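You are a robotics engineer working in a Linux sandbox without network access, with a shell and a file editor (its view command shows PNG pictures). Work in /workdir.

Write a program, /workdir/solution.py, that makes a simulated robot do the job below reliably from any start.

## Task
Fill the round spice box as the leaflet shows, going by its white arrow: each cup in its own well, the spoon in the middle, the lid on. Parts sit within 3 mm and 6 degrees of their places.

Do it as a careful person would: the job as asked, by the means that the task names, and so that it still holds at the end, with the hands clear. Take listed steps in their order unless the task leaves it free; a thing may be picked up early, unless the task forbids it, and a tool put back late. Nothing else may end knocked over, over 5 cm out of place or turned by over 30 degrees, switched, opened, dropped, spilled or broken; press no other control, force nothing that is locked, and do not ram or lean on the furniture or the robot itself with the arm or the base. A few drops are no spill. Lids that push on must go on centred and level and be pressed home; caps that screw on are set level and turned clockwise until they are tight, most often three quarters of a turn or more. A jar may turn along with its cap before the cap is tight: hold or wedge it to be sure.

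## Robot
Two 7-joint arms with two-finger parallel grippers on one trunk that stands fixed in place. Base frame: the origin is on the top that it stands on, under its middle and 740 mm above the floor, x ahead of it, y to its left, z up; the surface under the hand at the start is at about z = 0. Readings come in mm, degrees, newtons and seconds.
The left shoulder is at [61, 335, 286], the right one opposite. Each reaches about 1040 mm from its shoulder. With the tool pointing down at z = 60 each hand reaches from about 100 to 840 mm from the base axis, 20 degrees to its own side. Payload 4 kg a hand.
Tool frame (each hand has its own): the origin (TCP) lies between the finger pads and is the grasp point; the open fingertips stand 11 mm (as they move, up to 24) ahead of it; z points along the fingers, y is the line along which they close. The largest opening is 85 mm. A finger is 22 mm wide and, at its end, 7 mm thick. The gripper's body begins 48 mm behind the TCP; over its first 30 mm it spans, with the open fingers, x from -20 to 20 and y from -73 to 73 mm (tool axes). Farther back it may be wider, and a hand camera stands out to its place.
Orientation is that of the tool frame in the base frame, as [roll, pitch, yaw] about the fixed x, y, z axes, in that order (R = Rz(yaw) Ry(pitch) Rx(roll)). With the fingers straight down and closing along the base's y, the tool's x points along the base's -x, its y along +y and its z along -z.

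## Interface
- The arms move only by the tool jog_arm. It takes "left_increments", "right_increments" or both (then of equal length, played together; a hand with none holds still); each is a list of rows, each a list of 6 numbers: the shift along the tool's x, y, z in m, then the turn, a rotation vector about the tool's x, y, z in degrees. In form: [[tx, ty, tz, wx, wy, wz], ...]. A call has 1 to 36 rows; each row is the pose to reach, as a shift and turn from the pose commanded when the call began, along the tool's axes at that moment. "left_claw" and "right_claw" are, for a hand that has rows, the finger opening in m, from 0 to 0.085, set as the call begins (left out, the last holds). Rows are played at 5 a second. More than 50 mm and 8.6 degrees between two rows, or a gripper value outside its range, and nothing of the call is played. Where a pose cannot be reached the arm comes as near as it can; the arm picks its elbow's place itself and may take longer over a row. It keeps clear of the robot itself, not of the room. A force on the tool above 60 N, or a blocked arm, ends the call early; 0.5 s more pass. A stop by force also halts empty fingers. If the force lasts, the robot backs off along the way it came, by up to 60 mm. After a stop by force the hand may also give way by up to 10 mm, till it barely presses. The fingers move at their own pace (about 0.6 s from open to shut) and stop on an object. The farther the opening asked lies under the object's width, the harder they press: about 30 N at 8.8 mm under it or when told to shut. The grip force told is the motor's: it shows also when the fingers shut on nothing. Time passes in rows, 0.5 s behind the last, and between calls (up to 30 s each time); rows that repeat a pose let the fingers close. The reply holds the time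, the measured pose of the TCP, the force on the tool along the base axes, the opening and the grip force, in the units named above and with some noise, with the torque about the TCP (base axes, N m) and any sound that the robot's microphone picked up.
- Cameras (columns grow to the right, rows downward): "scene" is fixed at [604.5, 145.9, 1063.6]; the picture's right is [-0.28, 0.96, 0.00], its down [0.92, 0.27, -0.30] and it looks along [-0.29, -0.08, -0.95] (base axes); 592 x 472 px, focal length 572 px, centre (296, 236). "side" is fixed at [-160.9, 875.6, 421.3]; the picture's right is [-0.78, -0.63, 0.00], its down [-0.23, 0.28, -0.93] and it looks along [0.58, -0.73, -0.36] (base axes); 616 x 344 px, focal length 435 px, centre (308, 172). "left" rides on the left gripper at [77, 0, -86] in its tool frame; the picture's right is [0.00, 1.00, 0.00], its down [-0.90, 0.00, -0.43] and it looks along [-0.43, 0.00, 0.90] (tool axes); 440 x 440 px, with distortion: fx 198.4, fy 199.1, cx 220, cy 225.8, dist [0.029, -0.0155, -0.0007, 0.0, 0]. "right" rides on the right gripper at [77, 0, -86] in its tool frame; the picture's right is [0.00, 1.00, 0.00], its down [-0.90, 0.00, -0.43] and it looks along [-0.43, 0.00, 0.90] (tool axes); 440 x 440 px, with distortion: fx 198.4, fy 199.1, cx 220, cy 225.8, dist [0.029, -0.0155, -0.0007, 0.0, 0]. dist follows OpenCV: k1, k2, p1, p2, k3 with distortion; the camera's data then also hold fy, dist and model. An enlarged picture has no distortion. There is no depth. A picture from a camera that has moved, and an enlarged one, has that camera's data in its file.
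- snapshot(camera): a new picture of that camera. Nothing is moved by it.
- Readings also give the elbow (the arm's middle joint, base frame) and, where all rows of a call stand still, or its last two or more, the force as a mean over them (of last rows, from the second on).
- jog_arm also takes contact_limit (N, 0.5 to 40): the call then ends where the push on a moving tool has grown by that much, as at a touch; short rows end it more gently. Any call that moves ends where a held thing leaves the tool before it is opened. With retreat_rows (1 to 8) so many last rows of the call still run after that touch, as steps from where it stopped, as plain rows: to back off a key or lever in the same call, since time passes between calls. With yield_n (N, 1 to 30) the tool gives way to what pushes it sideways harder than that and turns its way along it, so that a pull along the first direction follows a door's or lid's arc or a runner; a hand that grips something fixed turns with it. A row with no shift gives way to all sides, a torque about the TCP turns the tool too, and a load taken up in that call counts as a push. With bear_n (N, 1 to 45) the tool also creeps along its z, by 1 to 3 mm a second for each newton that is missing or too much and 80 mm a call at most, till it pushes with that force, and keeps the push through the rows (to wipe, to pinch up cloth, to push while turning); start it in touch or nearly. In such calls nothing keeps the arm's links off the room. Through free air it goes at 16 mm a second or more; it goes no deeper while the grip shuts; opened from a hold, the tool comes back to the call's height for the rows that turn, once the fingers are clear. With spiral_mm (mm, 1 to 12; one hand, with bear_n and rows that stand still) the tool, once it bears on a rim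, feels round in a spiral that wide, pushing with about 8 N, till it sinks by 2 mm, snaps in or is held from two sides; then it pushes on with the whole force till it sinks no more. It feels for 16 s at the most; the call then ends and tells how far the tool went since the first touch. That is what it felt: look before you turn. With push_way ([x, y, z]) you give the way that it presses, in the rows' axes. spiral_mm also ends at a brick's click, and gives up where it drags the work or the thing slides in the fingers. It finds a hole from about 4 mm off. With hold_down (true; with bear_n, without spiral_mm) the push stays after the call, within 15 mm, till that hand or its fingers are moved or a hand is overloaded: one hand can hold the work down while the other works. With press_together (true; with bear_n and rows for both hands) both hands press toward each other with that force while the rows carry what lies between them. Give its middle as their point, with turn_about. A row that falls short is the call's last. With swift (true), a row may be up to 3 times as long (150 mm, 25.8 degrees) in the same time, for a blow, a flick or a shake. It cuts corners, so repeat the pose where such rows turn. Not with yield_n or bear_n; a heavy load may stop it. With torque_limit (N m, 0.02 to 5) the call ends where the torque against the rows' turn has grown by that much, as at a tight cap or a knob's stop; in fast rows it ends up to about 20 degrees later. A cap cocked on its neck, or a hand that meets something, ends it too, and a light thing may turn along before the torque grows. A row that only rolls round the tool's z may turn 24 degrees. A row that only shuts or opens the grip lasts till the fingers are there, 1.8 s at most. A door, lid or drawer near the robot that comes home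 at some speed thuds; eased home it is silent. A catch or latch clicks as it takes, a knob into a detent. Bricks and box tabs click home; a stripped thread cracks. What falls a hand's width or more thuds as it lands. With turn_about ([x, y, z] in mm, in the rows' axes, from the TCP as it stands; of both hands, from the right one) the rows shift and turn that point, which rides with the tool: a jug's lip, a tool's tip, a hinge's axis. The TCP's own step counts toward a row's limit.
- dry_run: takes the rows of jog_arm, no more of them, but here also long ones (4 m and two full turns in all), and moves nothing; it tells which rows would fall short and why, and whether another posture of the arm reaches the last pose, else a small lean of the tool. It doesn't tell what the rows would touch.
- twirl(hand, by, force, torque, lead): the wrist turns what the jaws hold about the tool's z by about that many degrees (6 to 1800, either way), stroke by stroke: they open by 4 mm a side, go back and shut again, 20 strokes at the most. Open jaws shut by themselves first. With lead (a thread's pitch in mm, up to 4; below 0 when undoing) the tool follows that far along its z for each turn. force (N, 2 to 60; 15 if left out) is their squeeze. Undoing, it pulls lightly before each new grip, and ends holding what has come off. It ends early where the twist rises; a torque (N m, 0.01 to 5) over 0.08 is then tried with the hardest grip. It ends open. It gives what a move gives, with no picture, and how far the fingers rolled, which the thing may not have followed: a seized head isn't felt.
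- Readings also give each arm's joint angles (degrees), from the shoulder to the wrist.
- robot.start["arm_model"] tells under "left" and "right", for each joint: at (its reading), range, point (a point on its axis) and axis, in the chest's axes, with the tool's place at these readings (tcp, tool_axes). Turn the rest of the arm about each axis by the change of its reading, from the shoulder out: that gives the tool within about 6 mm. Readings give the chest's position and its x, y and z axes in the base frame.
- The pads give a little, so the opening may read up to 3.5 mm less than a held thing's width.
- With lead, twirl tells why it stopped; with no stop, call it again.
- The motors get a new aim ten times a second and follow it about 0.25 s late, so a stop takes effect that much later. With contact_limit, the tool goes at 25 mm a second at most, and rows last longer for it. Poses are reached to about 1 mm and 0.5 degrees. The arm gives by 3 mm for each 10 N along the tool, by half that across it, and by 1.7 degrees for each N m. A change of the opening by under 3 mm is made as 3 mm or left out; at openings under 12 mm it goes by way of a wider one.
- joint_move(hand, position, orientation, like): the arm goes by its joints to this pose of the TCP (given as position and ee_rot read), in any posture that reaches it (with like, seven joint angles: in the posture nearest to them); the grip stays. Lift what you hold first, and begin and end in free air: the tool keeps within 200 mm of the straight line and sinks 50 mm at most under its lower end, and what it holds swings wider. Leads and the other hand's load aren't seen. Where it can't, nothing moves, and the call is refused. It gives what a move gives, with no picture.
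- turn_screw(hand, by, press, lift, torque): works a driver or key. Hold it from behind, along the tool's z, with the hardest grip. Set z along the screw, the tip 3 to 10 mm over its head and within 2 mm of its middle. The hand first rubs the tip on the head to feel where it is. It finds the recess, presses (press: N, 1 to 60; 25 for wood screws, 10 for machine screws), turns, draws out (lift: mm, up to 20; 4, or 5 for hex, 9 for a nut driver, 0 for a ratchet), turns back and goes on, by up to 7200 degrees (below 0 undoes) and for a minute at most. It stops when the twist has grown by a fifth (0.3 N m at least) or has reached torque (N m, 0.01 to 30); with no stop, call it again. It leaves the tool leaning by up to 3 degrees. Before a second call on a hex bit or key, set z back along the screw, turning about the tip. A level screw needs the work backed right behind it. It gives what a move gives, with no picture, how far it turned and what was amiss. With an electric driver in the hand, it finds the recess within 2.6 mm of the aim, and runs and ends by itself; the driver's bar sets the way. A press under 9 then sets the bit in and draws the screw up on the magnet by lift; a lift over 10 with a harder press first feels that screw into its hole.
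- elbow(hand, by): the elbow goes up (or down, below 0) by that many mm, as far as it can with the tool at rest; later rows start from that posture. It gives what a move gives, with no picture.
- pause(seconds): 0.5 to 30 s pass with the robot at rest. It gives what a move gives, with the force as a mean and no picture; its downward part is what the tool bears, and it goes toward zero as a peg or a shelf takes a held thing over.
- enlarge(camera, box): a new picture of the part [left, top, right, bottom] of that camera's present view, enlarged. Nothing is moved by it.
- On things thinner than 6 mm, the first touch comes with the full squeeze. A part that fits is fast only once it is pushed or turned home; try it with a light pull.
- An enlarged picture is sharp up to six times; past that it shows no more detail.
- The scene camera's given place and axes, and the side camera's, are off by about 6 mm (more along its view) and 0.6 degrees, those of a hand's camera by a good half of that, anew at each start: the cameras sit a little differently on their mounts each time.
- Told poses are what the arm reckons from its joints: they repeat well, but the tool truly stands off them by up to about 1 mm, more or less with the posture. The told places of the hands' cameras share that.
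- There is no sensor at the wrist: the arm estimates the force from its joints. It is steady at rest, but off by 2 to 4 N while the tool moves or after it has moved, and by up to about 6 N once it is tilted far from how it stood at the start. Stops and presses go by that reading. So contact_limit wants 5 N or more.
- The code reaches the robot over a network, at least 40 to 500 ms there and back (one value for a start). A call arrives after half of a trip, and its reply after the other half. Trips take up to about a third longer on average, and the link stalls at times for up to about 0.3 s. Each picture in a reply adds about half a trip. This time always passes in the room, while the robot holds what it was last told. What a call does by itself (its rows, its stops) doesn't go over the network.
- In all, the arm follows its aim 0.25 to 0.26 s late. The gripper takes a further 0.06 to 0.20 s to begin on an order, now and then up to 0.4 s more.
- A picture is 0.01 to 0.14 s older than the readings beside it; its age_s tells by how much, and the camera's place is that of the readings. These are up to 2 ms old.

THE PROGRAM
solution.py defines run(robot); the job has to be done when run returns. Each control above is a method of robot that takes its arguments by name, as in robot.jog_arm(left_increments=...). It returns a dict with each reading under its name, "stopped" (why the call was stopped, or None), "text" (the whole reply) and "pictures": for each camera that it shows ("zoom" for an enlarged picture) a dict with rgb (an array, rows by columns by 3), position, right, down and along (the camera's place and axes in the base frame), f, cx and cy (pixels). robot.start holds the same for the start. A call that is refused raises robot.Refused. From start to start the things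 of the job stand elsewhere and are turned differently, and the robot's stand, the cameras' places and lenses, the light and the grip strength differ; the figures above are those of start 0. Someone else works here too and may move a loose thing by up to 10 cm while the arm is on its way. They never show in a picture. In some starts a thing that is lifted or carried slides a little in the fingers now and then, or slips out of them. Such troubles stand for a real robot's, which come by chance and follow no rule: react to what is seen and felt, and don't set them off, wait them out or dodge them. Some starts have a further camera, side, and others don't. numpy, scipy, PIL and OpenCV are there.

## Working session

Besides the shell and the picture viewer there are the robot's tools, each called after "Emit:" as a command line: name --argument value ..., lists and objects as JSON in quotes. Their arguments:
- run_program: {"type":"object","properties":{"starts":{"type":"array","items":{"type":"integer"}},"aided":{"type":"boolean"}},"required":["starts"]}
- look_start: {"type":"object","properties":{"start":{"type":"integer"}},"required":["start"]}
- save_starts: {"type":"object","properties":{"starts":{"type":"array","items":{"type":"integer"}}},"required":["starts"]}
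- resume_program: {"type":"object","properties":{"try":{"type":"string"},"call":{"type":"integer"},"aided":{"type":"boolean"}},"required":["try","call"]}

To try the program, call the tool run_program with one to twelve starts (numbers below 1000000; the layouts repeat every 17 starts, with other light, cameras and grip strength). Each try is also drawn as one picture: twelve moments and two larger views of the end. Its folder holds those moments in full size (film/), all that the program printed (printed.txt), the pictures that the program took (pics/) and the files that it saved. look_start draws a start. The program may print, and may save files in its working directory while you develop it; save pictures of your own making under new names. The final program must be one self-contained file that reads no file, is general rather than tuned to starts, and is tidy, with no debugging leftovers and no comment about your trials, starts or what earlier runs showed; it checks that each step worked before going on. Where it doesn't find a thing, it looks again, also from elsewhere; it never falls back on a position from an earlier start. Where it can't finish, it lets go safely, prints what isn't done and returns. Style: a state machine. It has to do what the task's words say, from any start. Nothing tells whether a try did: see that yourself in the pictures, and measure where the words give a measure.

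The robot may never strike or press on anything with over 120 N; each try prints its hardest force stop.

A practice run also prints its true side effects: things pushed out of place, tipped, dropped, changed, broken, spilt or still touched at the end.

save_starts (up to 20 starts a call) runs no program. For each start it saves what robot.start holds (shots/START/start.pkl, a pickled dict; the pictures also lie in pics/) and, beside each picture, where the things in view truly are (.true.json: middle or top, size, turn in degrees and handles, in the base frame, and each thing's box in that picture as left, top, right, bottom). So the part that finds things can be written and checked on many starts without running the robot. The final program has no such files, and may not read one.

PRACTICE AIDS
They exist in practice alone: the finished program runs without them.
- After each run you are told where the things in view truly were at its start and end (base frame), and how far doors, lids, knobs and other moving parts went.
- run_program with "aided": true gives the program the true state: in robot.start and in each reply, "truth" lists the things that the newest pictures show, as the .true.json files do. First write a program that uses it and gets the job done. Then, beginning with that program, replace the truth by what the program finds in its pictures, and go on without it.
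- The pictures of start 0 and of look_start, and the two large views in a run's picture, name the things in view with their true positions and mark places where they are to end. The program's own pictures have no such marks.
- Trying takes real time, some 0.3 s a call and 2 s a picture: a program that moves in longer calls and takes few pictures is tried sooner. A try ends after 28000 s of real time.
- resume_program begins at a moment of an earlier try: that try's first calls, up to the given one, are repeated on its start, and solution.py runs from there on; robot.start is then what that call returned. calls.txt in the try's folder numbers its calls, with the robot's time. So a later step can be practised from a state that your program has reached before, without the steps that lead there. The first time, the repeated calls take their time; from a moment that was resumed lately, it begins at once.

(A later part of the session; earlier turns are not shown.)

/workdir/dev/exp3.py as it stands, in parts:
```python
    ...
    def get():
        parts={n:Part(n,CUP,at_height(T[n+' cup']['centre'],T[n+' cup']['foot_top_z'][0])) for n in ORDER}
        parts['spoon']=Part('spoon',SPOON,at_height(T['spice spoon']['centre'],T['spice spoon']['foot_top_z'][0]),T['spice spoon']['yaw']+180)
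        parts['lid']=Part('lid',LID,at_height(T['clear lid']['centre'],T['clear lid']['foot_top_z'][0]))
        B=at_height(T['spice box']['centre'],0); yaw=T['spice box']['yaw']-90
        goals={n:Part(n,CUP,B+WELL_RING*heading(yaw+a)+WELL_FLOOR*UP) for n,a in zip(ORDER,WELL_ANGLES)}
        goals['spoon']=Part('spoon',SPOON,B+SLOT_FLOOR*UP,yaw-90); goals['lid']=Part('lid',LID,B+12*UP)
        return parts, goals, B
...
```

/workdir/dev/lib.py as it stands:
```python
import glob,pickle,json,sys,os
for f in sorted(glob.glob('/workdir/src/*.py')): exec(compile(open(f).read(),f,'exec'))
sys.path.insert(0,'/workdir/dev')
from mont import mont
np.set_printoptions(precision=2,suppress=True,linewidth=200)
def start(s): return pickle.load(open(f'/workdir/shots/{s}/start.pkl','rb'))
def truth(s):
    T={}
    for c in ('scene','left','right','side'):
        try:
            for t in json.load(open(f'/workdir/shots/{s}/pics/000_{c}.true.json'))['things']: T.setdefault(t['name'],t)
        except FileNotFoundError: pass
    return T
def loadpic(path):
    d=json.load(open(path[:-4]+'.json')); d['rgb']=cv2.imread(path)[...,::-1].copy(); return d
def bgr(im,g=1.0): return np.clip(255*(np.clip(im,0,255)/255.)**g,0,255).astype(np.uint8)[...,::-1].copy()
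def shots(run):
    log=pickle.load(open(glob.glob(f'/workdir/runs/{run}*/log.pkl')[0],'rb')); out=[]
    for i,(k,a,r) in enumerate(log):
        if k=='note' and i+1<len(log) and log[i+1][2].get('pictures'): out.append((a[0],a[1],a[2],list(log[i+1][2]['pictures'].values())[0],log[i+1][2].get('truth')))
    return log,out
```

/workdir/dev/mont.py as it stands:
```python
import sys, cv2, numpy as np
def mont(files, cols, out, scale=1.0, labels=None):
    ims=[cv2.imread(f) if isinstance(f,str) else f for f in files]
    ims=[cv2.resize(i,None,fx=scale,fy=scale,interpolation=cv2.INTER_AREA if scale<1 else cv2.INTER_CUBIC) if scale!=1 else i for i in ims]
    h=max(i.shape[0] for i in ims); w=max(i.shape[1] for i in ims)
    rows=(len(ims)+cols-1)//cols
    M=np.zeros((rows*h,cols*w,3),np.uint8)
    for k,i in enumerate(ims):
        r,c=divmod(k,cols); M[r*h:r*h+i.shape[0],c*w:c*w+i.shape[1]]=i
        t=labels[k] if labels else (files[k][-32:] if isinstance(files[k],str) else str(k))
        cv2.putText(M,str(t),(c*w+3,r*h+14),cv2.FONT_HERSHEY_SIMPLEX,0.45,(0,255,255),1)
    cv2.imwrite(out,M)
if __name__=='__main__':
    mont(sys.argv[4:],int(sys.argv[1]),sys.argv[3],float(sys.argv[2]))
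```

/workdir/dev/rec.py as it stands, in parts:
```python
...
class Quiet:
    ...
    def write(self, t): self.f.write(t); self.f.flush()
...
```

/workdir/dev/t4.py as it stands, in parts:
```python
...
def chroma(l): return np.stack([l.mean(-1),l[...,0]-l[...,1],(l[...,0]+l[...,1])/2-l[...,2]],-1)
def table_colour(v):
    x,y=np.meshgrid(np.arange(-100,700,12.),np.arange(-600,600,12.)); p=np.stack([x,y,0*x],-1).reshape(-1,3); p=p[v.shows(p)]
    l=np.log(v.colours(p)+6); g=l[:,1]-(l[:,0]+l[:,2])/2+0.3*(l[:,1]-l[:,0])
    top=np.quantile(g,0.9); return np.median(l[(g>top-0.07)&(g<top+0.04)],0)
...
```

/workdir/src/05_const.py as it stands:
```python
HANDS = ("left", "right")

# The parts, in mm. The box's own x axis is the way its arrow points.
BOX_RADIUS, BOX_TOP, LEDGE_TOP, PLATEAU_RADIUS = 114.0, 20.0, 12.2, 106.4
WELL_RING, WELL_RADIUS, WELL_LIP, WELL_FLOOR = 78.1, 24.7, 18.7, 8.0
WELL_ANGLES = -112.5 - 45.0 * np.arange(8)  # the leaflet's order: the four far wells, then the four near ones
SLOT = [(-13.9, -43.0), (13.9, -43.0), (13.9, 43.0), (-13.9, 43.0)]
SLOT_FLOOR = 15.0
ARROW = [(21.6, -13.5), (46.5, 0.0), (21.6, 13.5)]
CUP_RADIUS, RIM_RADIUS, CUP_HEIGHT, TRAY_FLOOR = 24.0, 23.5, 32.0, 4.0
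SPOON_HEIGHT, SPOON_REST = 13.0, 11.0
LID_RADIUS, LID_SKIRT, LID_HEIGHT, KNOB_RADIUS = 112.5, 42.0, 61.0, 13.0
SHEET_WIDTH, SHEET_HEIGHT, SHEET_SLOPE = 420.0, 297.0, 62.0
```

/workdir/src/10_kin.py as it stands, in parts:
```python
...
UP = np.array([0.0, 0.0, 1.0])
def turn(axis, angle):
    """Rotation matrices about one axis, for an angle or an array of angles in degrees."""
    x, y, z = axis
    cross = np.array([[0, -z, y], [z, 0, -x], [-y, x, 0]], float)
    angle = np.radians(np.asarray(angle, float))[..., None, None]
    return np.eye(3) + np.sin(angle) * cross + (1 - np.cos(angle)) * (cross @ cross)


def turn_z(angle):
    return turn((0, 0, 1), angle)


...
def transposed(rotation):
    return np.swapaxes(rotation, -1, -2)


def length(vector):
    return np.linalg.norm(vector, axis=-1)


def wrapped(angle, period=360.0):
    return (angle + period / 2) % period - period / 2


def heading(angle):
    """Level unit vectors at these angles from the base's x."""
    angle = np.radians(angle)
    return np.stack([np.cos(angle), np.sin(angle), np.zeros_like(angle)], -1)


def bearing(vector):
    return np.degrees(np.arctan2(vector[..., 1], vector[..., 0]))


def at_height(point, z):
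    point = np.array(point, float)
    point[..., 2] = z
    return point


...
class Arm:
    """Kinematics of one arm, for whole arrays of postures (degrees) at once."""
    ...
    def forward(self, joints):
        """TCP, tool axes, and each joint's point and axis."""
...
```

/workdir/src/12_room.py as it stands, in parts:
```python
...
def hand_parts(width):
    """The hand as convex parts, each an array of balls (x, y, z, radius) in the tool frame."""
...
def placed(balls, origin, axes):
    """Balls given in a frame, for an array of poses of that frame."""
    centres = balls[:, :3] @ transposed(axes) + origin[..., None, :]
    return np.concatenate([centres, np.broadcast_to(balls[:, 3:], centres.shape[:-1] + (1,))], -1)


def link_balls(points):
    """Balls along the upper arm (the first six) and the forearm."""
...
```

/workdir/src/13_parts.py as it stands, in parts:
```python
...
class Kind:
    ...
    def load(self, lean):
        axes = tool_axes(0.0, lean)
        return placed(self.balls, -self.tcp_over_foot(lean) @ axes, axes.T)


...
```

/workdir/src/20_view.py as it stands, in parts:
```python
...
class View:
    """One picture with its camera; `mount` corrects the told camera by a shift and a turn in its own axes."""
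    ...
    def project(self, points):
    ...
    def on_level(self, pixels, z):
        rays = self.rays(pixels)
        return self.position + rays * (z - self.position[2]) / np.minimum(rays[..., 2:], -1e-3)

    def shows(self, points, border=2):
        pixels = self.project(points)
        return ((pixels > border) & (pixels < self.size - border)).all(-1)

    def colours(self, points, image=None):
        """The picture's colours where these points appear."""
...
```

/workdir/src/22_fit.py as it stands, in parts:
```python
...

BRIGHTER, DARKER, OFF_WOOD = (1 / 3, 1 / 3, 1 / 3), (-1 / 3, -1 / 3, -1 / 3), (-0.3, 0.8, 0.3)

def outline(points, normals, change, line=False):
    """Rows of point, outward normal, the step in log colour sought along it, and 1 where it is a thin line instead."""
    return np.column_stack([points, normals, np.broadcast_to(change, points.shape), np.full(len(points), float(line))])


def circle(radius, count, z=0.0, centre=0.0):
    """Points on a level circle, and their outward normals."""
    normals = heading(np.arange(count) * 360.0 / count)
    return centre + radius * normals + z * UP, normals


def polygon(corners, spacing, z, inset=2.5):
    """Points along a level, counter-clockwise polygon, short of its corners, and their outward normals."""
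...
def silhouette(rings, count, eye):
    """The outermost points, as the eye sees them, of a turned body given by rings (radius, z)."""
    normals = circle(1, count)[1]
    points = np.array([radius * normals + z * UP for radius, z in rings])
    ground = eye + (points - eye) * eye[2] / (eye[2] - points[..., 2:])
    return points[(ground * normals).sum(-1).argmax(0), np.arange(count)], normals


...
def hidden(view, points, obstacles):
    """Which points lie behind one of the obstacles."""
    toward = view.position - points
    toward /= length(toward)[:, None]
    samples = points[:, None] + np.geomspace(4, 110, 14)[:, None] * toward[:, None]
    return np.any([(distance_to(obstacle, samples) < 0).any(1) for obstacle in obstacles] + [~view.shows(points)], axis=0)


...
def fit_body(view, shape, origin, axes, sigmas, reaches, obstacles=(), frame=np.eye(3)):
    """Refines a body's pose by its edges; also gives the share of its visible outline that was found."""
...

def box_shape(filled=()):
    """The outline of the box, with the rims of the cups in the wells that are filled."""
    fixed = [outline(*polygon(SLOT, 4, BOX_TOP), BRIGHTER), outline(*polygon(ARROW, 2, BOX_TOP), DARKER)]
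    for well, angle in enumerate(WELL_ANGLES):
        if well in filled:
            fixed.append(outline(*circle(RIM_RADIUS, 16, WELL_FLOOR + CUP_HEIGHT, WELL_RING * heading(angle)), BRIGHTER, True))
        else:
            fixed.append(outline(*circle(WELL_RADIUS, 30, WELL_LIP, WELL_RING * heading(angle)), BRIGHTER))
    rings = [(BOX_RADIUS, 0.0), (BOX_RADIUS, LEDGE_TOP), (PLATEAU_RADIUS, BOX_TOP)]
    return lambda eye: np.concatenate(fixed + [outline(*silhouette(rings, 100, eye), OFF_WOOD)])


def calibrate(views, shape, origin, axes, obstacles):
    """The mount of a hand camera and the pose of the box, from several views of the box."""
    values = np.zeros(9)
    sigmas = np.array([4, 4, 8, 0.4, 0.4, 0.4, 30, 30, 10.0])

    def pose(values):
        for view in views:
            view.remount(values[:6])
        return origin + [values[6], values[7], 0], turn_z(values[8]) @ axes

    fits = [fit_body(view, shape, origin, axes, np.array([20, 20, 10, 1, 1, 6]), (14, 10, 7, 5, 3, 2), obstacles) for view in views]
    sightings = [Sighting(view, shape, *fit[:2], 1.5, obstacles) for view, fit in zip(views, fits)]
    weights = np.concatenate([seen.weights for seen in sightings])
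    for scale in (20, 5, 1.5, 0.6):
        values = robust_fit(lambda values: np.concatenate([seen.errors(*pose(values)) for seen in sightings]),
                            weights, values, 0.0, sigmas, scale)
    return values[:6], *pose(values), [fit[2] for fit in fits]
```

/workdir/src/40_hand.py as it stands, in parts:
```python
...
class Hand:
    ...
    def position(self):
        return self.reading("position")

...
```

View /workdir/dev/m1.png

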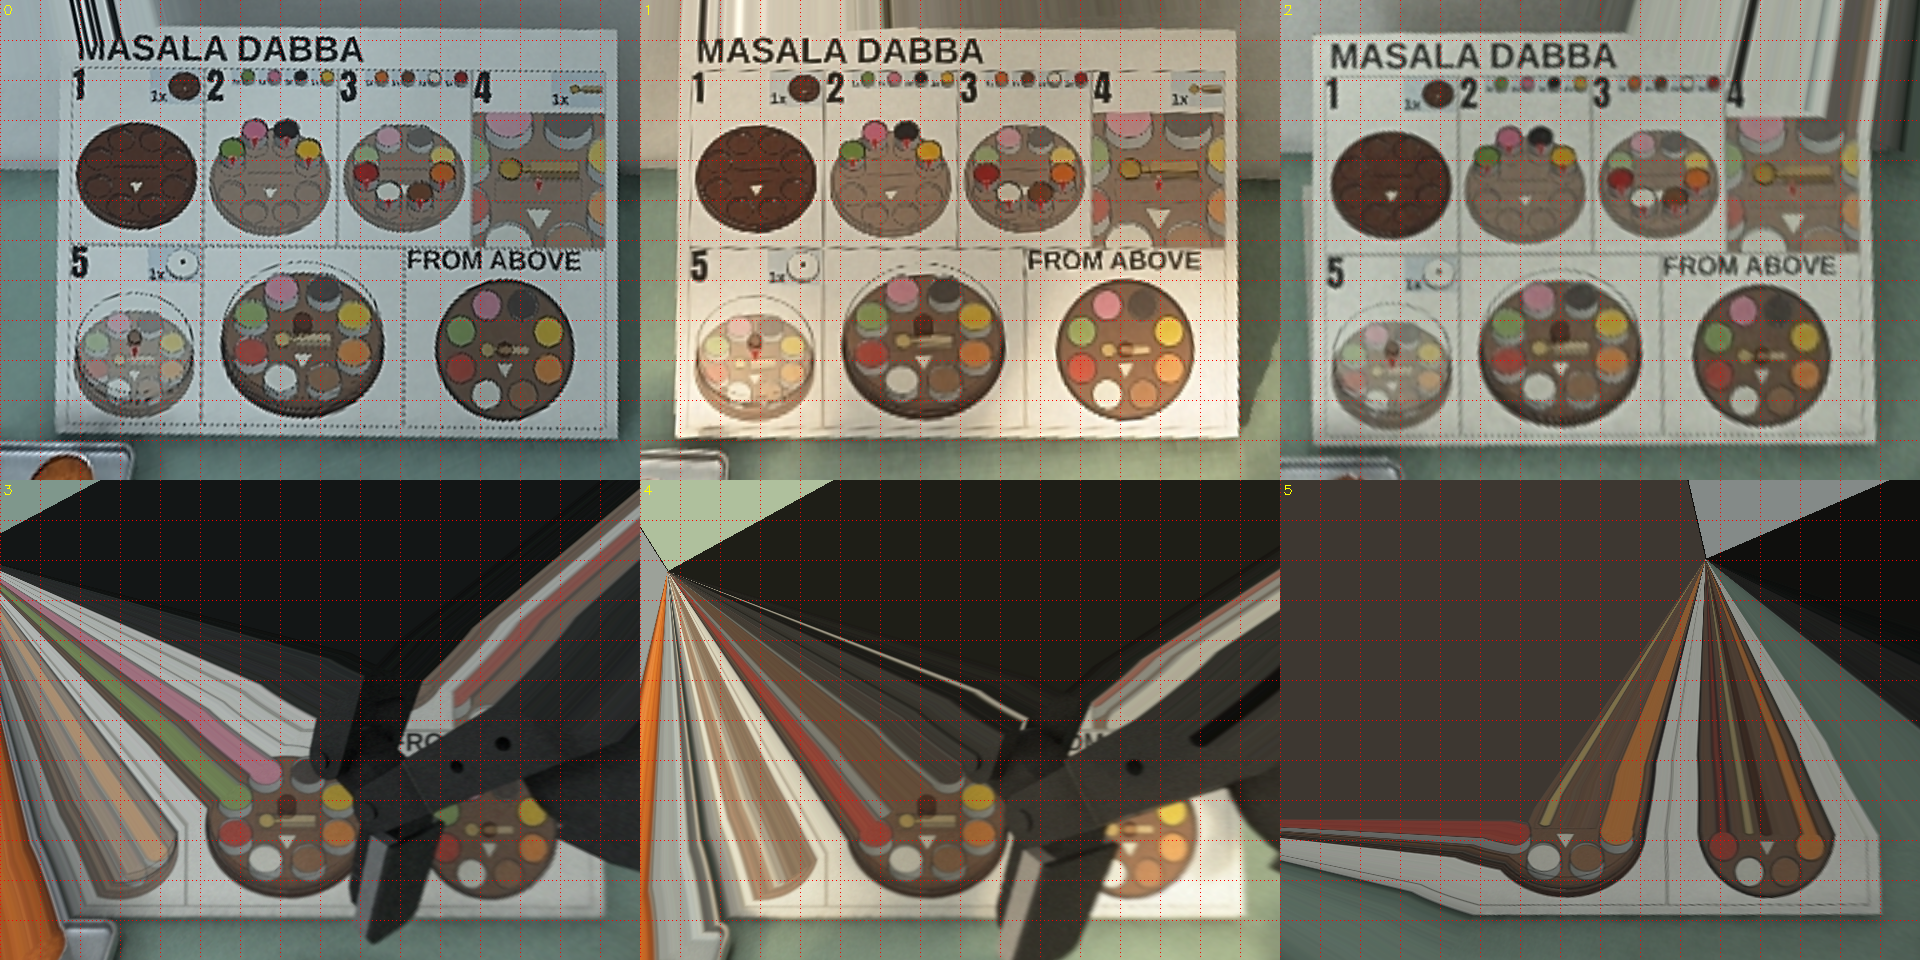

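```bash
cd /workdir; export OMP_NUM_THREADS=1; cat > dev/t6.py <<'E'
exec(open('/workdir/dev/lib.py').read())
exec(open('/workdir/dev/t4.py').read().split('R={}')[0].split('\n',1)[1])
C=pickle.load(open('dev/cal.pkl','rb'))
R={}
for r in C:
    log,S=shots(r)
    for tag,h,rd,pic,tr in S:
        if tag not in('wide','held spoon','hover lid','held lid','held chilli','placed spoon'): continue
        v=View(pic,C[r][h][0]); tb=table_colour(v); R.setdefault('table',[]).append(chroma(tb))
        def add(n,p):
            if v.shows(p).all(): R.setdefault(n+' '+tag[:9],[]).append(chroma(np.median(np.log(v.colours(p)+6),0)-tb))
        for t in tr:
            if 'foot_top_z' not in t: continue
            o=at_height(t['centre'],t['foot_top_z'][0]); A=turn_z(t['yaw']+180)
            if t['name']=='spice spoon':
                add('handle',o+np.array([(x,0,12) for x in(-32,-25,-10,0,4)])@A.T); add('bowl',o+circle(7,8,8,np.array([28,0,0]))[0]@A.T)
            if t['name']=='clear lid': add('knob',o+circle(6,8,60)[0]); add('lid',o+circle(60,16,38)[0]); add('band',o+circle(110,16,10.6)[0]); add('skirt',o+circle(107,16,35)[0])
            if t['name']=='chilli cup': add('chilli',o+circle(8,8,30)[0])
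            if t['name']=='rock sugar cup': add('sugar',o+circle(8,8,30)[0])
            if t['name']=='cinnamon cup': add('cinn',o+circle(8,8,30)[0])
for k,a in sorted(R.items()):
    a=np.array(a); print(f'{k:18s}',len(a),np.median(a,0),a.min(0),a.max(0))
E
python dev/t6.py
```

```text
band held lid      4 [0.02 0.15 0.02] [-0.    0.05 -0.04] [1.23 0.16 0.05]
band hover lid     4 [ 0.13  0.09 -0.  ] [ 0.09  0.09 -0.01] [0.14 0.09 0.02]
band wide          6 [-0.15  0.09  0.01] [-0.85  0.05 -0.01] [-0.    0.17  0.06]
bowl held chil     3 [-0.5   0.43  0.86] [-0.66  0.29  0.81] [-0.31  0.45  0.95]
bowl held lid      4 [-0.15  0.29  0.42] [-0.2   0.23  0.4 ] [0.62 0.31 0.46]
bowl held spoo     4 [-0.24  0.36  0.78] [-0.27  0.28  0.63] [-0.14  0.4   0.89]
bowl placed sp     4 [-0.25  0.37  0.97] [-0.28  0.33  0.96] [-0.11  0.37  1.01]
bowl wide          4 [-0.41  0.38  1.04] [-0.57  0.33  0.95] [-0.32  0.39  1.06]
chilli held chil   4 [-0.87  1.1   0.56] [-0.89  1.08  0.5 ] [-0.8  1.1  0.6]
chilli held lid    4 [-0.16  0.52  0.21] [-0.21  0.39  0.21] [0.78 0.54 0.29]
chilli held spoo   4 [-1.27  0.18  0.09] [-1.34  0.13  0.08] [-1.22  0.2   0.14]
chilli placed sp   4 [-1.18  0.15  0.07] [-1.25  0.11  0.04] [-0.83  0.17  0.09]
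chilli wide        4 [-0.48  1.12  0.59] [-0.54  1.11  0.57] [-0.46  1.15  0.62]
cinn held chil     4 [-0.55  0.52  0.5 ] [-1.09  0.14  0.03] [-0.41  0.55  0.57]
cinn held lid      4 [-0.23  0.27  0.16] [-0.27  0.24  0.14] [1.08 0.3  0.17]
cinn held spoo     4 [-0.36  0.5   0.47] [-0.37  0.49  0.46] [-0.21  0.54  0.57]
cinn placed sp     4 [-0.33  0.5   0.48] [-0.36  0.49  0.46] [-0.07  0.56  0.58]
cinn wide          5 [-0.48  0.51  0.49] [-0.5   0.49  0.45] [-0.36  0.52  0.53]
handle held chil   3 [-1.11  0.1   0.03] [-1.12  0.07  0.02] [0.11 0.25 0.36]
handle held lid    4 [-0.05  0.26  0.3 ] [-0.11  0.17  0.27] [1.35 0.28 0.31]
handle held spoo   4 [-0.35  0.35  0.41] [-0.4   0.33  0.3 ] [-0.03  0.39  0.58]
handle hover lid   1 [-1.29  0.06  0.01] [-1.29  0.06  0.01] [-1.29  0.06  0.01]
handle placed sp   4 [0.22 0.31 0.36] [0.11 0.27 0.33] [0.41 0.32 0.38]
handle wide        4 [-0.03  0.33  0.44] [-0.06  0.32  0.42] [0.01 0.33 0.47]
knob held lid      4 [-1.01  0.41  0.31] [-1.07  0.4   0.26] [0.36 0.43 0.34]
knob hover lid     4 [-0.65  0.47  0.39] [-0.66  0.36  0.25] [-0.53  0.48  0.41]
knob wide          6 [-0.8   0.3   0.19] [-1.09  0.14  0.02] [-0.58  0.43  0.37]
lid held lid       4 [-0.24  0.15  0.03] [-0.36  0.1  -0.01] [1.01 0.24 0.24]
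lid hover lid      4 [ 0.07  0.02 -0.  ] [ 0.    0.01 -0.01] [0.08 0.03 0.01]
lid wide           6 [-0.76  0.09  0.02] [-0.97  0.06 -0.02] [-0.02  0.16  0.04]
skirt held lid     4 [-0.01  0.05 -0.01] [-0.08  0.02 -0.04] [1.15 0.08 0.01]
skirt hover lid    4 [-0.01  0.06 -0.  ] [-0.1   0.03 -0.02] [0.   0.09 0.  ]
skirt wide         5 [-0.53  0.09  0.03] [-0.96  0.07 -0.01] [-0.12  0.15  0.07]
sugar held chil    4 [0.35 0.14 0.03] [ 0.2   0.12 -0.03] [0.36 0.15 0.05]
sugar held lid     4 [0.32 0.11 0.02] [ 0.25  0.02 -0.1 ] [1.64 0.12 0.02]
sugar held spoo    4 [0.57 0.14 0.01] [ 0.54  0.1  -0.06] [0.57 0.14 0.02]
sugar placed sp    4 [0.57 0.14 0.01] [ 0.54  0.12 -0.07] [0.69 0.14 0.03]
sugar wide         4 [0.47 0.14 0.03] [ 0.4   0.1  -0.06] [0.48 0.15 0.04]
table              29 [ 4.82 -0.14  0.03] [ 3.8  -0.18 -0.03] [ 5.14 -0.01  0.17]
```

```bash
cd /workdir; export OMP_NUM_THREADS=1; python - <<'E'
s=open('src/05_const.py').read()
a=s.index("SPOON_HEIGHT")
s=s[:a]+'''SPOON_HEIGHT, SPOON_REST, BOWL, BOWL_RADIUS = 13.0, 11.0, np.array([28.0, 0.0, 8.3]), 12.0
LID_RADIUS, LID_SKIRT, LID_HEIGHT, KNOB_RADIUS = 112.5, 42.0, 61.0, 13.0

# The leaflet, in its own plane: x across from its middle, y up from its foot. Its last panel shows the box from above.
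SHEET_WIDTH, SHEET_HEIGHT, SHEET_SLOPE = 420.0, 300.0, 62.0
PANEL, PANEL_RADIUS = np.array([125.5, 65.0, 0.0]), 52.5
DARK_DISCS = [(PANEL, 44), ((-26.5, 68, 0), 48), ((-151, 195, 0), 30)]

# Tones: log brightness, red over green, and yellow over blue, all against the table top.
SPICES = {"cardamom": (-0.29, -0.04, 0.50), "rose petal": (0.04, 0.68, 0.04), "clove": (-0.94, 0.21, 0.06),
          "turmeric": (-0.21, 0.38, 1.37), "dried peel": (-0.35, 0.75, 1.04), "cinnamon": (-0.50, 0.52, 0.49),
          "rock sugar": (0.40, 0.15, 0.02), "chilli": (-0.62, 1.14, 0.59)}
WOOD, KNOB, HANDLE, GOLD = (-0.68, 0.44, 0.32), (-0.65, 0.45, 0.37), (0.05, 0.32, 0.42), (-0.25, 0.37, 1.0)
'''
open('src/05_const.py','w').write(s)
s=open('src/22_fit.py').read()
a=s.index("def box_shape"); b=s.index("def calibrate")
box=s[a:b]; s=s[:a]+s[b:]
open('src/22_fit.py','w').write(s)
open('src/23_shapes.py','w').write('''

# ---------------------------------------------------------------- the things' outlines, as functions of the eye's place

'''+box+'''def cup_shape(spice, held=False):
    """Where the spice's colour ends at the rim. White shows no such edge: there the rim itself serves."""
    if spice != "rock sugar":
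        rows = outline(*circle(RIM_RADIUS - 0.4, 48, CUP_HEIGHT), (0, 0.4, 0.6))
    elif held:
        rows = outline(*circle(CUP_RADIUS, 48, CUP_HEIGHT), DARKER)
    else:
        rows = outline(*circle(RIM_RADIUS, 48, CUP_HEIGHT), (1, 1, 1), True)
    return lambda eye: rows


def spoon_shape(eye):
    points, normals = polygon([(-39.5, -6), (7.5, -6), (7.5, 6), (-39.5, 6)], 2, 11.0, inset=2)
    hidden_end = np.where(normals[:, 0] * eye[0] > 0, 9.0, -1.0) * np.abs(normals[:, 0])
    handle = outline(points - hidden_end[:, None] * UP, normals, OFF_YELLOW)
    bowl = outline(*circle(BOWL_RADIUS, 36, centre=BOWL), OFF_YELLOW)
    return np.concatenate([handle[(normals[:, 0] < 0.5) | (np.abs(points[:, 1]) > 3)], bowl[bowl[:, 3] > -0.5]])


def lid_shape(eye):
    """The bright band above the lid's lower edge, its shoulder, and the far side of its knob."""
    knob = outline(*circle(KNOB_RADIUS - 0.5, 40, LID_HEIGHT - 1.1), OFF_WOOD)
    return np.concatenate([outline(*circle(108.5, 60, 10.6), BRIGHTER), outline(*circle(111.9, 60, 10.7), DARKER),
                           outline(*circle(109.6, 60, 36.3), (-1.2, 2.4, -0.9)), knob[knob[:, 3:6] @ heading(bearing(eye)) < 0.1]])


def panel_shape(eye):
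    return outline(*circle(PANEL_RADIUS, 60, centre=PANEL), BRIGHTER)


def sheet_shape(eye):
    half = SHEET_WIDTH / 2
    rows = outline(*polygon([(-half, 0), (half, 0), (half, SHEET_HEIGHT), (-half, SHEET_HEIGHT)], 8, 0.0, inset=6), (-1, 0, 0))
    return np.concatenate([rows[rows[:, 1] < 0.6 * SHEET_HEIGHT], panel_shape(eye)])
''')
s=open('src/22_fit.py').read()
s=s.replace("BRIGHTER, DARKER, OFF_WOOD = (1 / 3, 1 / 3, 1 / 3), (-1 / 3, -1 / 3, -1 / 3), (-0.3, 0.8, 0.3)","BRIGHTER, DARKER = (1 / 3, 1 / 3, 1 / 3), (-1 / 3, -1 / 3, -1 / 3)\nOFF_WOOD, OFF_YELLOW = (-0.3, 0.8, 0.3), (-0.4, -0.6, 0.7)")
s=s.replace("+ [~view.shows(points)]","+ [~view.shows(points)]")
open('src/22_fit.py','w').write(s)
s=open('src/23_shapes.py').read().replace("return lambda eye: np.concatenate(fixed + [outline(*silhouette(rings, 100, eye), OFF_WOOD)])\n\n\ndef cup","return lambda eye: np.concatenate(fixed + [outline(*silhouette(rings, 100, eye), OFF_WOOD)])\n\n\ndef cup")
E
cat > src/24_find.py <<'E'


# ---------------------------------------------------------------- finding things by colour

CELL = 2.5
WORK_AREA = np.array([(-300.0, -800.0), (850.0, 800.0)])


def tones_of(colours):
    red, green, blue = np.moveaxis(np.log(colours + 6), -1, 0)
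    return np.stack([(red + green + blue) / 3, red - green, (red + green) / 2 - blue], -1)


def likeness(tones, tone, spread=(0.35, 0.15, 0.2)):
    return np.exp(-0.5 * (((tones - np.float32(tone)) / np.float32(spread)) ** 2).sum(-1))


def table_like(tones):
    return (tones[..., 1] < 0.05) & (np.abs(tones[..., 2] - 0.05) < 0.2) & (tones[..., 0] > -0.8)


class Survey(View):
    """A wide view, with its tones taken against the table and with what stands in front of the table blanked out."""

    def __init__(self, picture, mount, bodies):
        super().__init__(picture, mount)
        self.open = np.ones(self.image.shape[:2], np.float32)
        for balls in bodies:
            self.blank(balls)
        self.tones = tones_of(self.image)
        spots = self.grid(0.0, 12.0)[0].reshape(-1, 3)
        tones = self.colours(spots[self.sees(spots)], self.tones)
        tones = tones[(tones[:, 0] > 4.1) & (np.abs(tones[:, 2]) < 0.3)]
        self.useful = len(tones) > 50
        if self.useful:
            self.tones -= np.median(tones[tones[:, 1] < np.quantile(tones[:, 1], 0.08) + 0.05], 0)

    def blank(self, balls):
        """Blanks out the convex hull of some balls."""
        depth = (balls[:, :3] - self.position) @ self.axes[:, 2]
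        balls = balls[depth > balls[:, 3] + 4]
        if len(balls):
            rims = balls[:, None, :3] + balls[:, None, 3:] * circle(1, 12)[0] @ self.axes.T
            pixels = np.clip(self.project(rims.reshape(-1, 3)), -9000, 9000).astype(np.int32)
            cv2.fillConvexPoly(self.open, cv2.convexHull(pixels), 0.0)

    def sees(self, points):
        toward = self.position - points
        return self.shows(points) & (self.colours(points, self.open) > 0.5) & (toward[..., 2] > 0.38 * length(toward))

    def grid(self, z, cell=CELL):
        """Points over the part of the work area in view, at one height."""
        border = self.on_level(self.size * np.array([(u, v) for u in (0, 0.5, 1) for v in (0, 0.5, 1)]), z)[:, :2]
        near = np.clip(border, self.position[:2] - 2.4 * self.position[2], self.position[:2] + 2.4 * self.position[2])
        low, high = np.clip([near.min(0), near.max(0)], *WORK_AREA)
        x, y = np.meshgrid(np.arange(low[0], high[0] + 2 * cell, cell), np.arange(low[1], high[1] + 2 * cell, cell), indexing="ij")
        points = np.stack([x, y, np.full_like(x, z)], -1)
        return points, self.sees(points)

    def from_above(self, z):
        """Points of a level grid, the tones that are seen there, and which of them are in view."""
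        points, seen = self.grid(z)
        return points, self.colours(points, self.tones), seen


def disc_mean(values, radius, inner=0.0):
    steps = np.arange(-int(radius / CELL), int(radius / CELL) + 1) * CELL
    distance = np.hypot(*np.meshgrid(steps, steps))
    kernel = np.float32((distance <= radius) & (distance >= inner))
    return cv2.filter2D(np.float32(values), -1, kernel / kernel.sum(), borderType=cv2.BORDER_CONSTANT)


def all_round(values, radius, count=12):
    """The values found at this distance from each cell, for each of several directions."""
    shifts = circle(radius / CELL, count)[0]
    return np.array([cv2.warpAffine(values, np.float32([[1, 0, y], [0, 1, x]]), values.shape[1::-1]) for x, y, _ in shifts])


def peaks(score, points, count, least):
    """The highest local maxima as (score, point)."""
    score = np.float32(score)
    found = np.argwhere((score == cv2.dilate(score, np.ones((13, 13), np.uint8))) & (score > least))
    return sorted(((float(score[i, j]), points[i, j]) for i, j in found), key=lambda peak: -peak[0])[:count]


def table_points(view):
    """Corners of the table top, as far as this view shows it."""
    points, tones, seen = view.from_above(0.0)
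    solid = disc_mean(table_like(cv2.blur(tones, (3, 3))) & seen, 25) > 0.98
    labels, count = ndimage.label(solid)
    large = np.flatnonzero(np.bincount(labels.ravel())[1:] * CELL ** 2 > 80 ** 2) + 1
    return points[ndimage.binary_dilation(np.isin(labels, large), iterations=10)][:, :2]


def find_box(view, filled, obstacles):
    """The pose of the box and the share of its outline that was found, or None."""
    points, tones, seen = view.from_above(BOX_TOP - 4)
    wood = likeness(tones, WOOD, (0.6, 0.2, 0.25)) * seen
    score = (disc_mean(wood, 105) / np.maximum(disc_mean(seen, 105), 0.45)
             - 2 * disc_mean(wood, 132, 120) / np.maximum(disc_mean(seen, 132, 120), 0.3))
    results = []
    for _, centre in peaks(score, points, 2, 0.2):
        yaws = np.arange(0.0, 360.0, 4.0)
        arrow = np.array([(26, -6, 0), (26, 6, 0), (31, 0, 0), (38, 0, 0)]) @ transposed(turn_z(yaws))
        shifts = np.array([(x, y, 0) for x in (-5, 0, 5) for y in (-5, 0, 5)])
        white = likeness(view.colours(at_height(centre, BOX_TOP) + shifts[:, None, None] + arrow, view.tones),
                         (0.55, 0.17, 0.1), (0.45, 0.12, 0.15)).mean(-1).max(0)
        if white.max() > 0.3:
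            yaw = yaws[ndimage.gaussian_filter1d(white, 2, mode="wrap").argmax()]
            results.append(fit_body(view, box_shape(filled), at_height(centre, 0), turn_z(yaw),
                                    np.array([15, 15, 8, 0, 0, 8]), (12, 8, 6, 4, 3), obstacles))
    return max(results, key=lambda result: result[2], default=None)


def find_cups(view, spices):
    """For each spice, the likely places of its cup's foot as (score, point), best first."""
    points, tones, seen = view.from_above(CUP_HEIGHT + 1)
    inside = disc_mean(tones, 15)
    weights = np.float32([1, 2, 2])
    contrast = np.max([np.abs(all_round(tones, radius) - inside) @ weights for radius in (22, 24.5, 27)], 0)
    bounded = np.clip(np.sort(contrast, 0)[1] / 0.25, 0, 1) * (disc_mean(seen, 22) > 0.7)
    found = {}
    for spice in spices:
        like = likeness(tones, SPICES[spice])
        filled = np.sort(all_round(like, 16.5), 0)[2]
        spilling = np.sort(all_round(like * likeness(tones, inside, (0.12, 0.08, 0.1)), 25.5), 0)[6:].mean(0)
        score = np.sqrt(disc_mean(like, 15) * filled) * bounded * (1 - spilling)
        found[spice] = [(value, at_height(point, 2.0)) for value, point in peaks(score, points, 3, 0.15)]
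    return found


def find_spoon(view, z):
    """The likeliest pose of the spoon lying at about this height as (score, foot, yaw), or None."""
    points, tones, seen = view.from_above(z + BOWL[2])
    gold = likeness(tones, GOLD, (0.6, 0.15, 0.3)) * seen
    yaws = np.arange(0.0, 360.0, 5.0)
    results = []
    for value, bowl in peaks(disc_mean(gold, 10) - 2 * disc_mean(gold, 21, 15), points, 5, 0.15):
        lanes = np.array([[(-x, y, 3) for x in np.linspace(25, 62, 8)] for y in (0, -12, 12)])
        tan = likeness(view.colours(bowl + lanes @ transposed(turn_z(yaws))[:, None], view.tones), HANDLE, (0.45, 0.12, 0.15)).mean(-1)
        handle = ndimage.gaussian_filter1d(tan[:, 0] - tan[:, 1:].mean(1), 1, mode="wrap")
        yaw = yaws[handle.argmax()]
        results.append((np.sqrt(value * max(handle.max(), 0)), bowl - turn_z(yaw) @ BOWL, yaw))
    return max(results, key=lambda result: result[0], default=None)


def find_knobs(view):
    """Likely places of the lid's foot as (score, point), best first."""
    points, tones, seen = view.from_above(LID_HEIGHT - 6)
    knob = likeness(tones, KNOB, (0.5, 0.18, 0.22)) * seen
    score = disc_mean(knob, 11) - 2 * disc_mean(knob, 34, 22)
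    return [(value, at_height(point, 0.0)) for value, point in peaks(score, points, 4, 0.2)]


def sheet_axes(yaw):
    """The axes of a leaflet that leans back toward this bearing."""
    return turn_z(yaw - 90) @ turn((1, 0, 0), SHEET_SLOPE)


def find_leaflet(view):
    """The pose of the leaflet and how well its print and edges fit, or None."""
    dark = np.concatenate([circle(radius, 7, centre=np.array(centre))[0] for centre, radius in DARK_DISCS])
    paper = np.array([(x, y, 0) for x in (-200, -97, 50, 192) for y in (10, 30, 112)] + [(-200, 150, 0), (-105, 235, 0), (0, 235, 0)])
    front = np.array([(x, -25, 0) for x in np.linspace(-100, 190, 6)])
    paper_like = likeness(view.tones, (0.4, 0.16, 0.06), (0.4, 0.08, 0.12))
    dark_like = likeness(view.tones, (-0.45, 0.38, 0.28), (0.45, 0.25, 0.3)) * (1 - paper_like)
    maps = [cv2.GaussianBlur(np.float32(like), (0, 0), 1.5) for like in (dark_like, paper_like, table_like(view.tones))]

    def scores(feet, yaw):
        spots = [dark @ sheet_axes(yaw).T, paper @ sheet_axes(yaw).T, front @ turn_z(yaw - 90).T]
        total = 1.0
        for offsets, like in zip(spots, maps):
            points = feet[:, None] + offsets
            seen = view.shows(points) * view.colours(points, view.open)
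            total = total * (view.colours(points, like) * seen).sum(1) / np.maximum(seen.sum(1), 0.55 * len(offsets))
        return total * ((view.position - feet) @ sheet_axes(yaw)[:, 2] > 30)

    points, seen = view.grid(0.0, 16.0)
    feet = points.reshape(-1, 3)
    feet = feet[(length(feet) > 200) & (feet[:, 0] > 0) & view.shows(feet, -60)]
    tries = [(feet[np.abs(wrapped(bearing(feet) - yaw)) < 55], yaw) for yaw in np.arange(-90.0, 91.0, 6.0)]
    tries = [(scores(feet, yaw), feet, yaw) for feet, yaw in tries if len(feet)]
    if not tries:
        return None
    score, feet, yaw = max(tries, key=lambda attempt: attempt[0].max())
    origin, axes, share = fit_body(view, sheet_shape, feet[score.argmax()], sheet_axes(yaw),
                                   np.array([20, 20, 5, 0, 0, 5]), (20, 14, 10, 6, 4))
    return origin, axes, share * min(1.0, score.max() / 0.2)
E
cat > dev/tf.py <<'E'
exec(open('/workdir/dev/lib.py').read())
import time
def bodies(d,rd,own=None):
    out=[]
    for h in HANDS:
        arm=Arm(d['arm_model'][h],np.array(d['chest position']),d['chest axes'])
        tcp,ax,pts,_=arm.forward(np.array(rd[h+'_joint angles'])); lb=link_balls(pts)
        tcp=np.array(rd[h+'_position']); ax=Rotation.from_euler('xyz',rd[h+'_ee_rot'],degrees=True).as_matrix()
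        parts=hand_parts(min(85,rd[h+'_width']))
        out+=[placed(p,tcp,ax) for p in (parts[:5] if h==own else parts)]
        out+=[lb[i:i+2] for i in range(11)]+[np.array([[*arm.base[:2],z,46] for z in(46,230)])]
    out+=[np.array([(0,0,z,50) for z in(45,60)],float),np.array([(x,0,104,30) for x in(-95,45)],float),np.array([(0,0,110,26),(-245,0,1000,26)],float)]
    return out
def views(which):
    for s in list(range(34))+[40,57,74]:
        d=start(s)
        for c in which: yield f'{s}{c}',Survey(d['pictures'][c],(0,)*6,bodies(d,d,c)),truth(s),{t['name']:t for t in json.load(open(f'/workdir/shots/{s}/pics/000_{c}.true.json'))['things']}
if __name__=='__main__':
  mode=sys.argv[1]; which=sys.argv[2].split(','); t0=time.time(); out=[]
  for name,v,T,vis in views(which):
    if not v.useful: out.append(name+' useless'); continue
    if mode=='leaflet':
        f=find_leaflet(v); L=T['spice box leaflet']; foot=at_height(L['centre'],0)-96.5*heading(L['yaw']+90.)
        out.append(f"{name} {f[2]:.2f} {length(f[0]-foot):.0f} {wrapped(bearing(f[1][:,0])-L['yaw']):.0f}" if f else name+' -')
    if mode=='box':
        f=find_box(v,(),()); L=T['spice box']
        out.append(f"{name} {f[2]:.2f} {length(f[0][:2]-L['centre'][:2]):.0f} {wrapped(bearing(f[1][:,0])-L['yaw']+90):.0f}" if f else name+' -')
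    if mode=='spoon':
        f=find_spoon(v,11); L=T['spice spoon']
        if f: o,a,q=fit_body(v,spoon_shape,f[1],turn_z(f[2]),np.array([8,8,1,0,0,8]),(6,4,3))
        out.append(f"{name} {f[0]:.2f} {q:.2f} {length(o[:2]-L['centre'][:2]):.0f} {wrapped(bearing(a[:,0])-L['yaw']-180):.0f}" if f else name+' -'+'!'*('spice spoon' in vis))
    if mode=='lid':
        r=[]; L=T.get('clear lid',{'centre':[0,0,0]})
        for sc,p in find_knobs(v):
            o,a,q=fit_body(v,lid_shape,p,np.eye(3),np.array([8,8,3,0,0,0]),(7,5,3)); r.append(f"{sc:.2f}/{q:.2f}/{length(o[:2]-L['centre'][:2]):.0f}")
        out.append(name+' '+' '.join(r))
  print(' | '.join(out)); print(time.time()-t0)
E
python dev/tf.py leaflet scene,right; python dev/tf.py box scene,right
```

```text
0scene 0.79 5 0 | 0right 0.94 6 -0 | 1scene 0.76 13 -1 | 1right 0.84 5 0 | 2scene 0.82 3 0 | 2right 0.83 5 0 | 3scene 0.66 10 1 | 3right 0.94 5 1 | 4scene 0.22 15 -5 | 4right 0.65 5 0 | 5scene 0.71 11 0 | 5right 0.86 4 -0 | 6scene 0.96 6 0 | 6right 0.91 4 0 | 7scene 0.54 11 -0 | 7right 0.72 4 -0 | 8scene 0.79 15 -1 | 8right 0.82 5 0 | 9scene 0.79 13 0 | 9right 0.82 5 1 | 10scene 0.96 16 -0 | 10right 0.86 4 -0 | 11scene 0.64 12 0 | 11right 0.73 7 -0 | 12scene 0.66 19 -0 | 12right 0.91 5 0 | 13scene 0.89 11 -0 | 13right 0.82 7 0 | 14scene 0.79 17 1 | 14right 0.82 3 0 | 15scene 0.71 22 -0 | 15right 0.81 4 0 | 16scene 0.81 18 0 | 16right 0.83 4 -0 | 17scene 0.77 3 -0 | 17right 0.94 7 -0 | 18scene 0.47 6 0 | 18right 0.21 36 -7 | 19scene 0.77 12 1 | 19right 0.70 5 0 | 20scene 0.74 3 0 | 20right 0.90 4 1 | 21scene 0.79 11 -0 | 21right 0.53 7 0 | 22scene 0.74 14 0 | 22right 0.89 5 0 | 23scene 0.74 17 -0 | 23right 0.90 4 0 | 24scene 0.14 268 2 | 24right 0.86 4 0 | 25scene 0.52 21 -0 | 25right 0.68 3 0 | 26scene 0.79 10 0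 | 26right 0.85 7 1 | 27scene 0.78 4 -0 | 27right 0.84 2 0 | 28scene 0.58 36 0 | 28right 0.80 4 0 | 29scene 0.87 5 0 | 29right 0.87 3 0 | 30scene 0.65 9 -1 | 30right 0.74 3 -0 | 31scene 0.90 20 0 | 31right 0.92 4 -0 | 32scene 0.86 14 0 | 32right 0.89 6 0 | 33scene 0.98 9 -0 | 33right 0.80 7 0 | 40scene 0.81 20 0 | 40right 0.79 7 -0 | 57scene 0.80 16 0 | 57right 0.56 9 -0 | 74scene 0.75 13 -0 | 74right 0.98 8 -0
49.2439751625061
0scene 0.94 7 1 | 0right 0.93 4 -0 | 1scene 0.97 10 -1 | 1right 0.97 3 -0 | 2scene 0.95 3 -0 | 2right 0.94 2 -0 | 3scene 0.98 7 1 | 3right 0.84 2 0 | 4scene 0.87 7 0 | 4right 0.91 5 1 | 5scene 0.98 6 0 | 5right 0.97 2 0 | 6scene 0.99 5 0 | 6right 0.97 4 -0 | 7scene 0.80 8 1 | 7right 0.89 3 0 | 8scene 0.98 8 -0 | 8right 0.96 3 0 | 9scene 0.95 11 0 | 9right 0.93 5 0 | 10scene 0.92 17 -0 | 10right 0.95 3 -0 | 11scene 0.95 11 0 | 11right 0.92 4 -0 | 12scene 0.95 16 -1 | 12right 0.95 3 -0 | 13scene 0.97 8 -1 | 13right 0.85 5 -0 | 14scene 0.97 12 1 | 14right 0.90 3 0 | 15scene 0.98 12 -0 | 15right 0.92 4 0 | 16scene 0.98 18 1 | 16right 0.98 2 0 | 17scene 0.69 3 -0 | 17right 0.98 5 -0 | 18scene 0.74 8 -0 | 18right 0.89 2 -0 | 19scene 0.98 9 0 | 19right 0.92 1 -0 | 20scene 0.94 3 -0 | 20right 0.90 2 0 | 21scene 0.95 11 -0 | 21right 0.92 1 0 | 22scene 0.93 14 1 | 22right 0.88 4 1 | 23scene 0.94 18 -0 | 23right 0.84 5 0 | 24scene 0.71 7 0 | 24right 0.93 2 1 | 25scene 0.90 21 -0 | 25right 0.94 2 0 | 26scene 0.98 10 -0 | 26right 0.90 3 0 | 27scene 0.94 7 -0 | 27right - | 28scene 0.86 28 1 | 28right 0.90 2 0 | 29scene 0.91 6 -1 | 29right 0.90 4 -0 | 30scene 0.97 11 -1 | 30right 0.96 1 -0 | 31scene 0.95 19 0 | 31right 0.78 3 0 | 32scene 0.97 14 0 | 32right 0.88 4 1 | 33scene 0.97 7 0 | 33right 0.90 6 0 | 40scene 0.92 20 -0 | 40right 0.96 3 -0 | 57scene 0.96 15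 -0 | 57right 0.93 3 -1 | 74scene 0.98 10 -0 | 74right 0.93 7 -0
14.369518518447876
```

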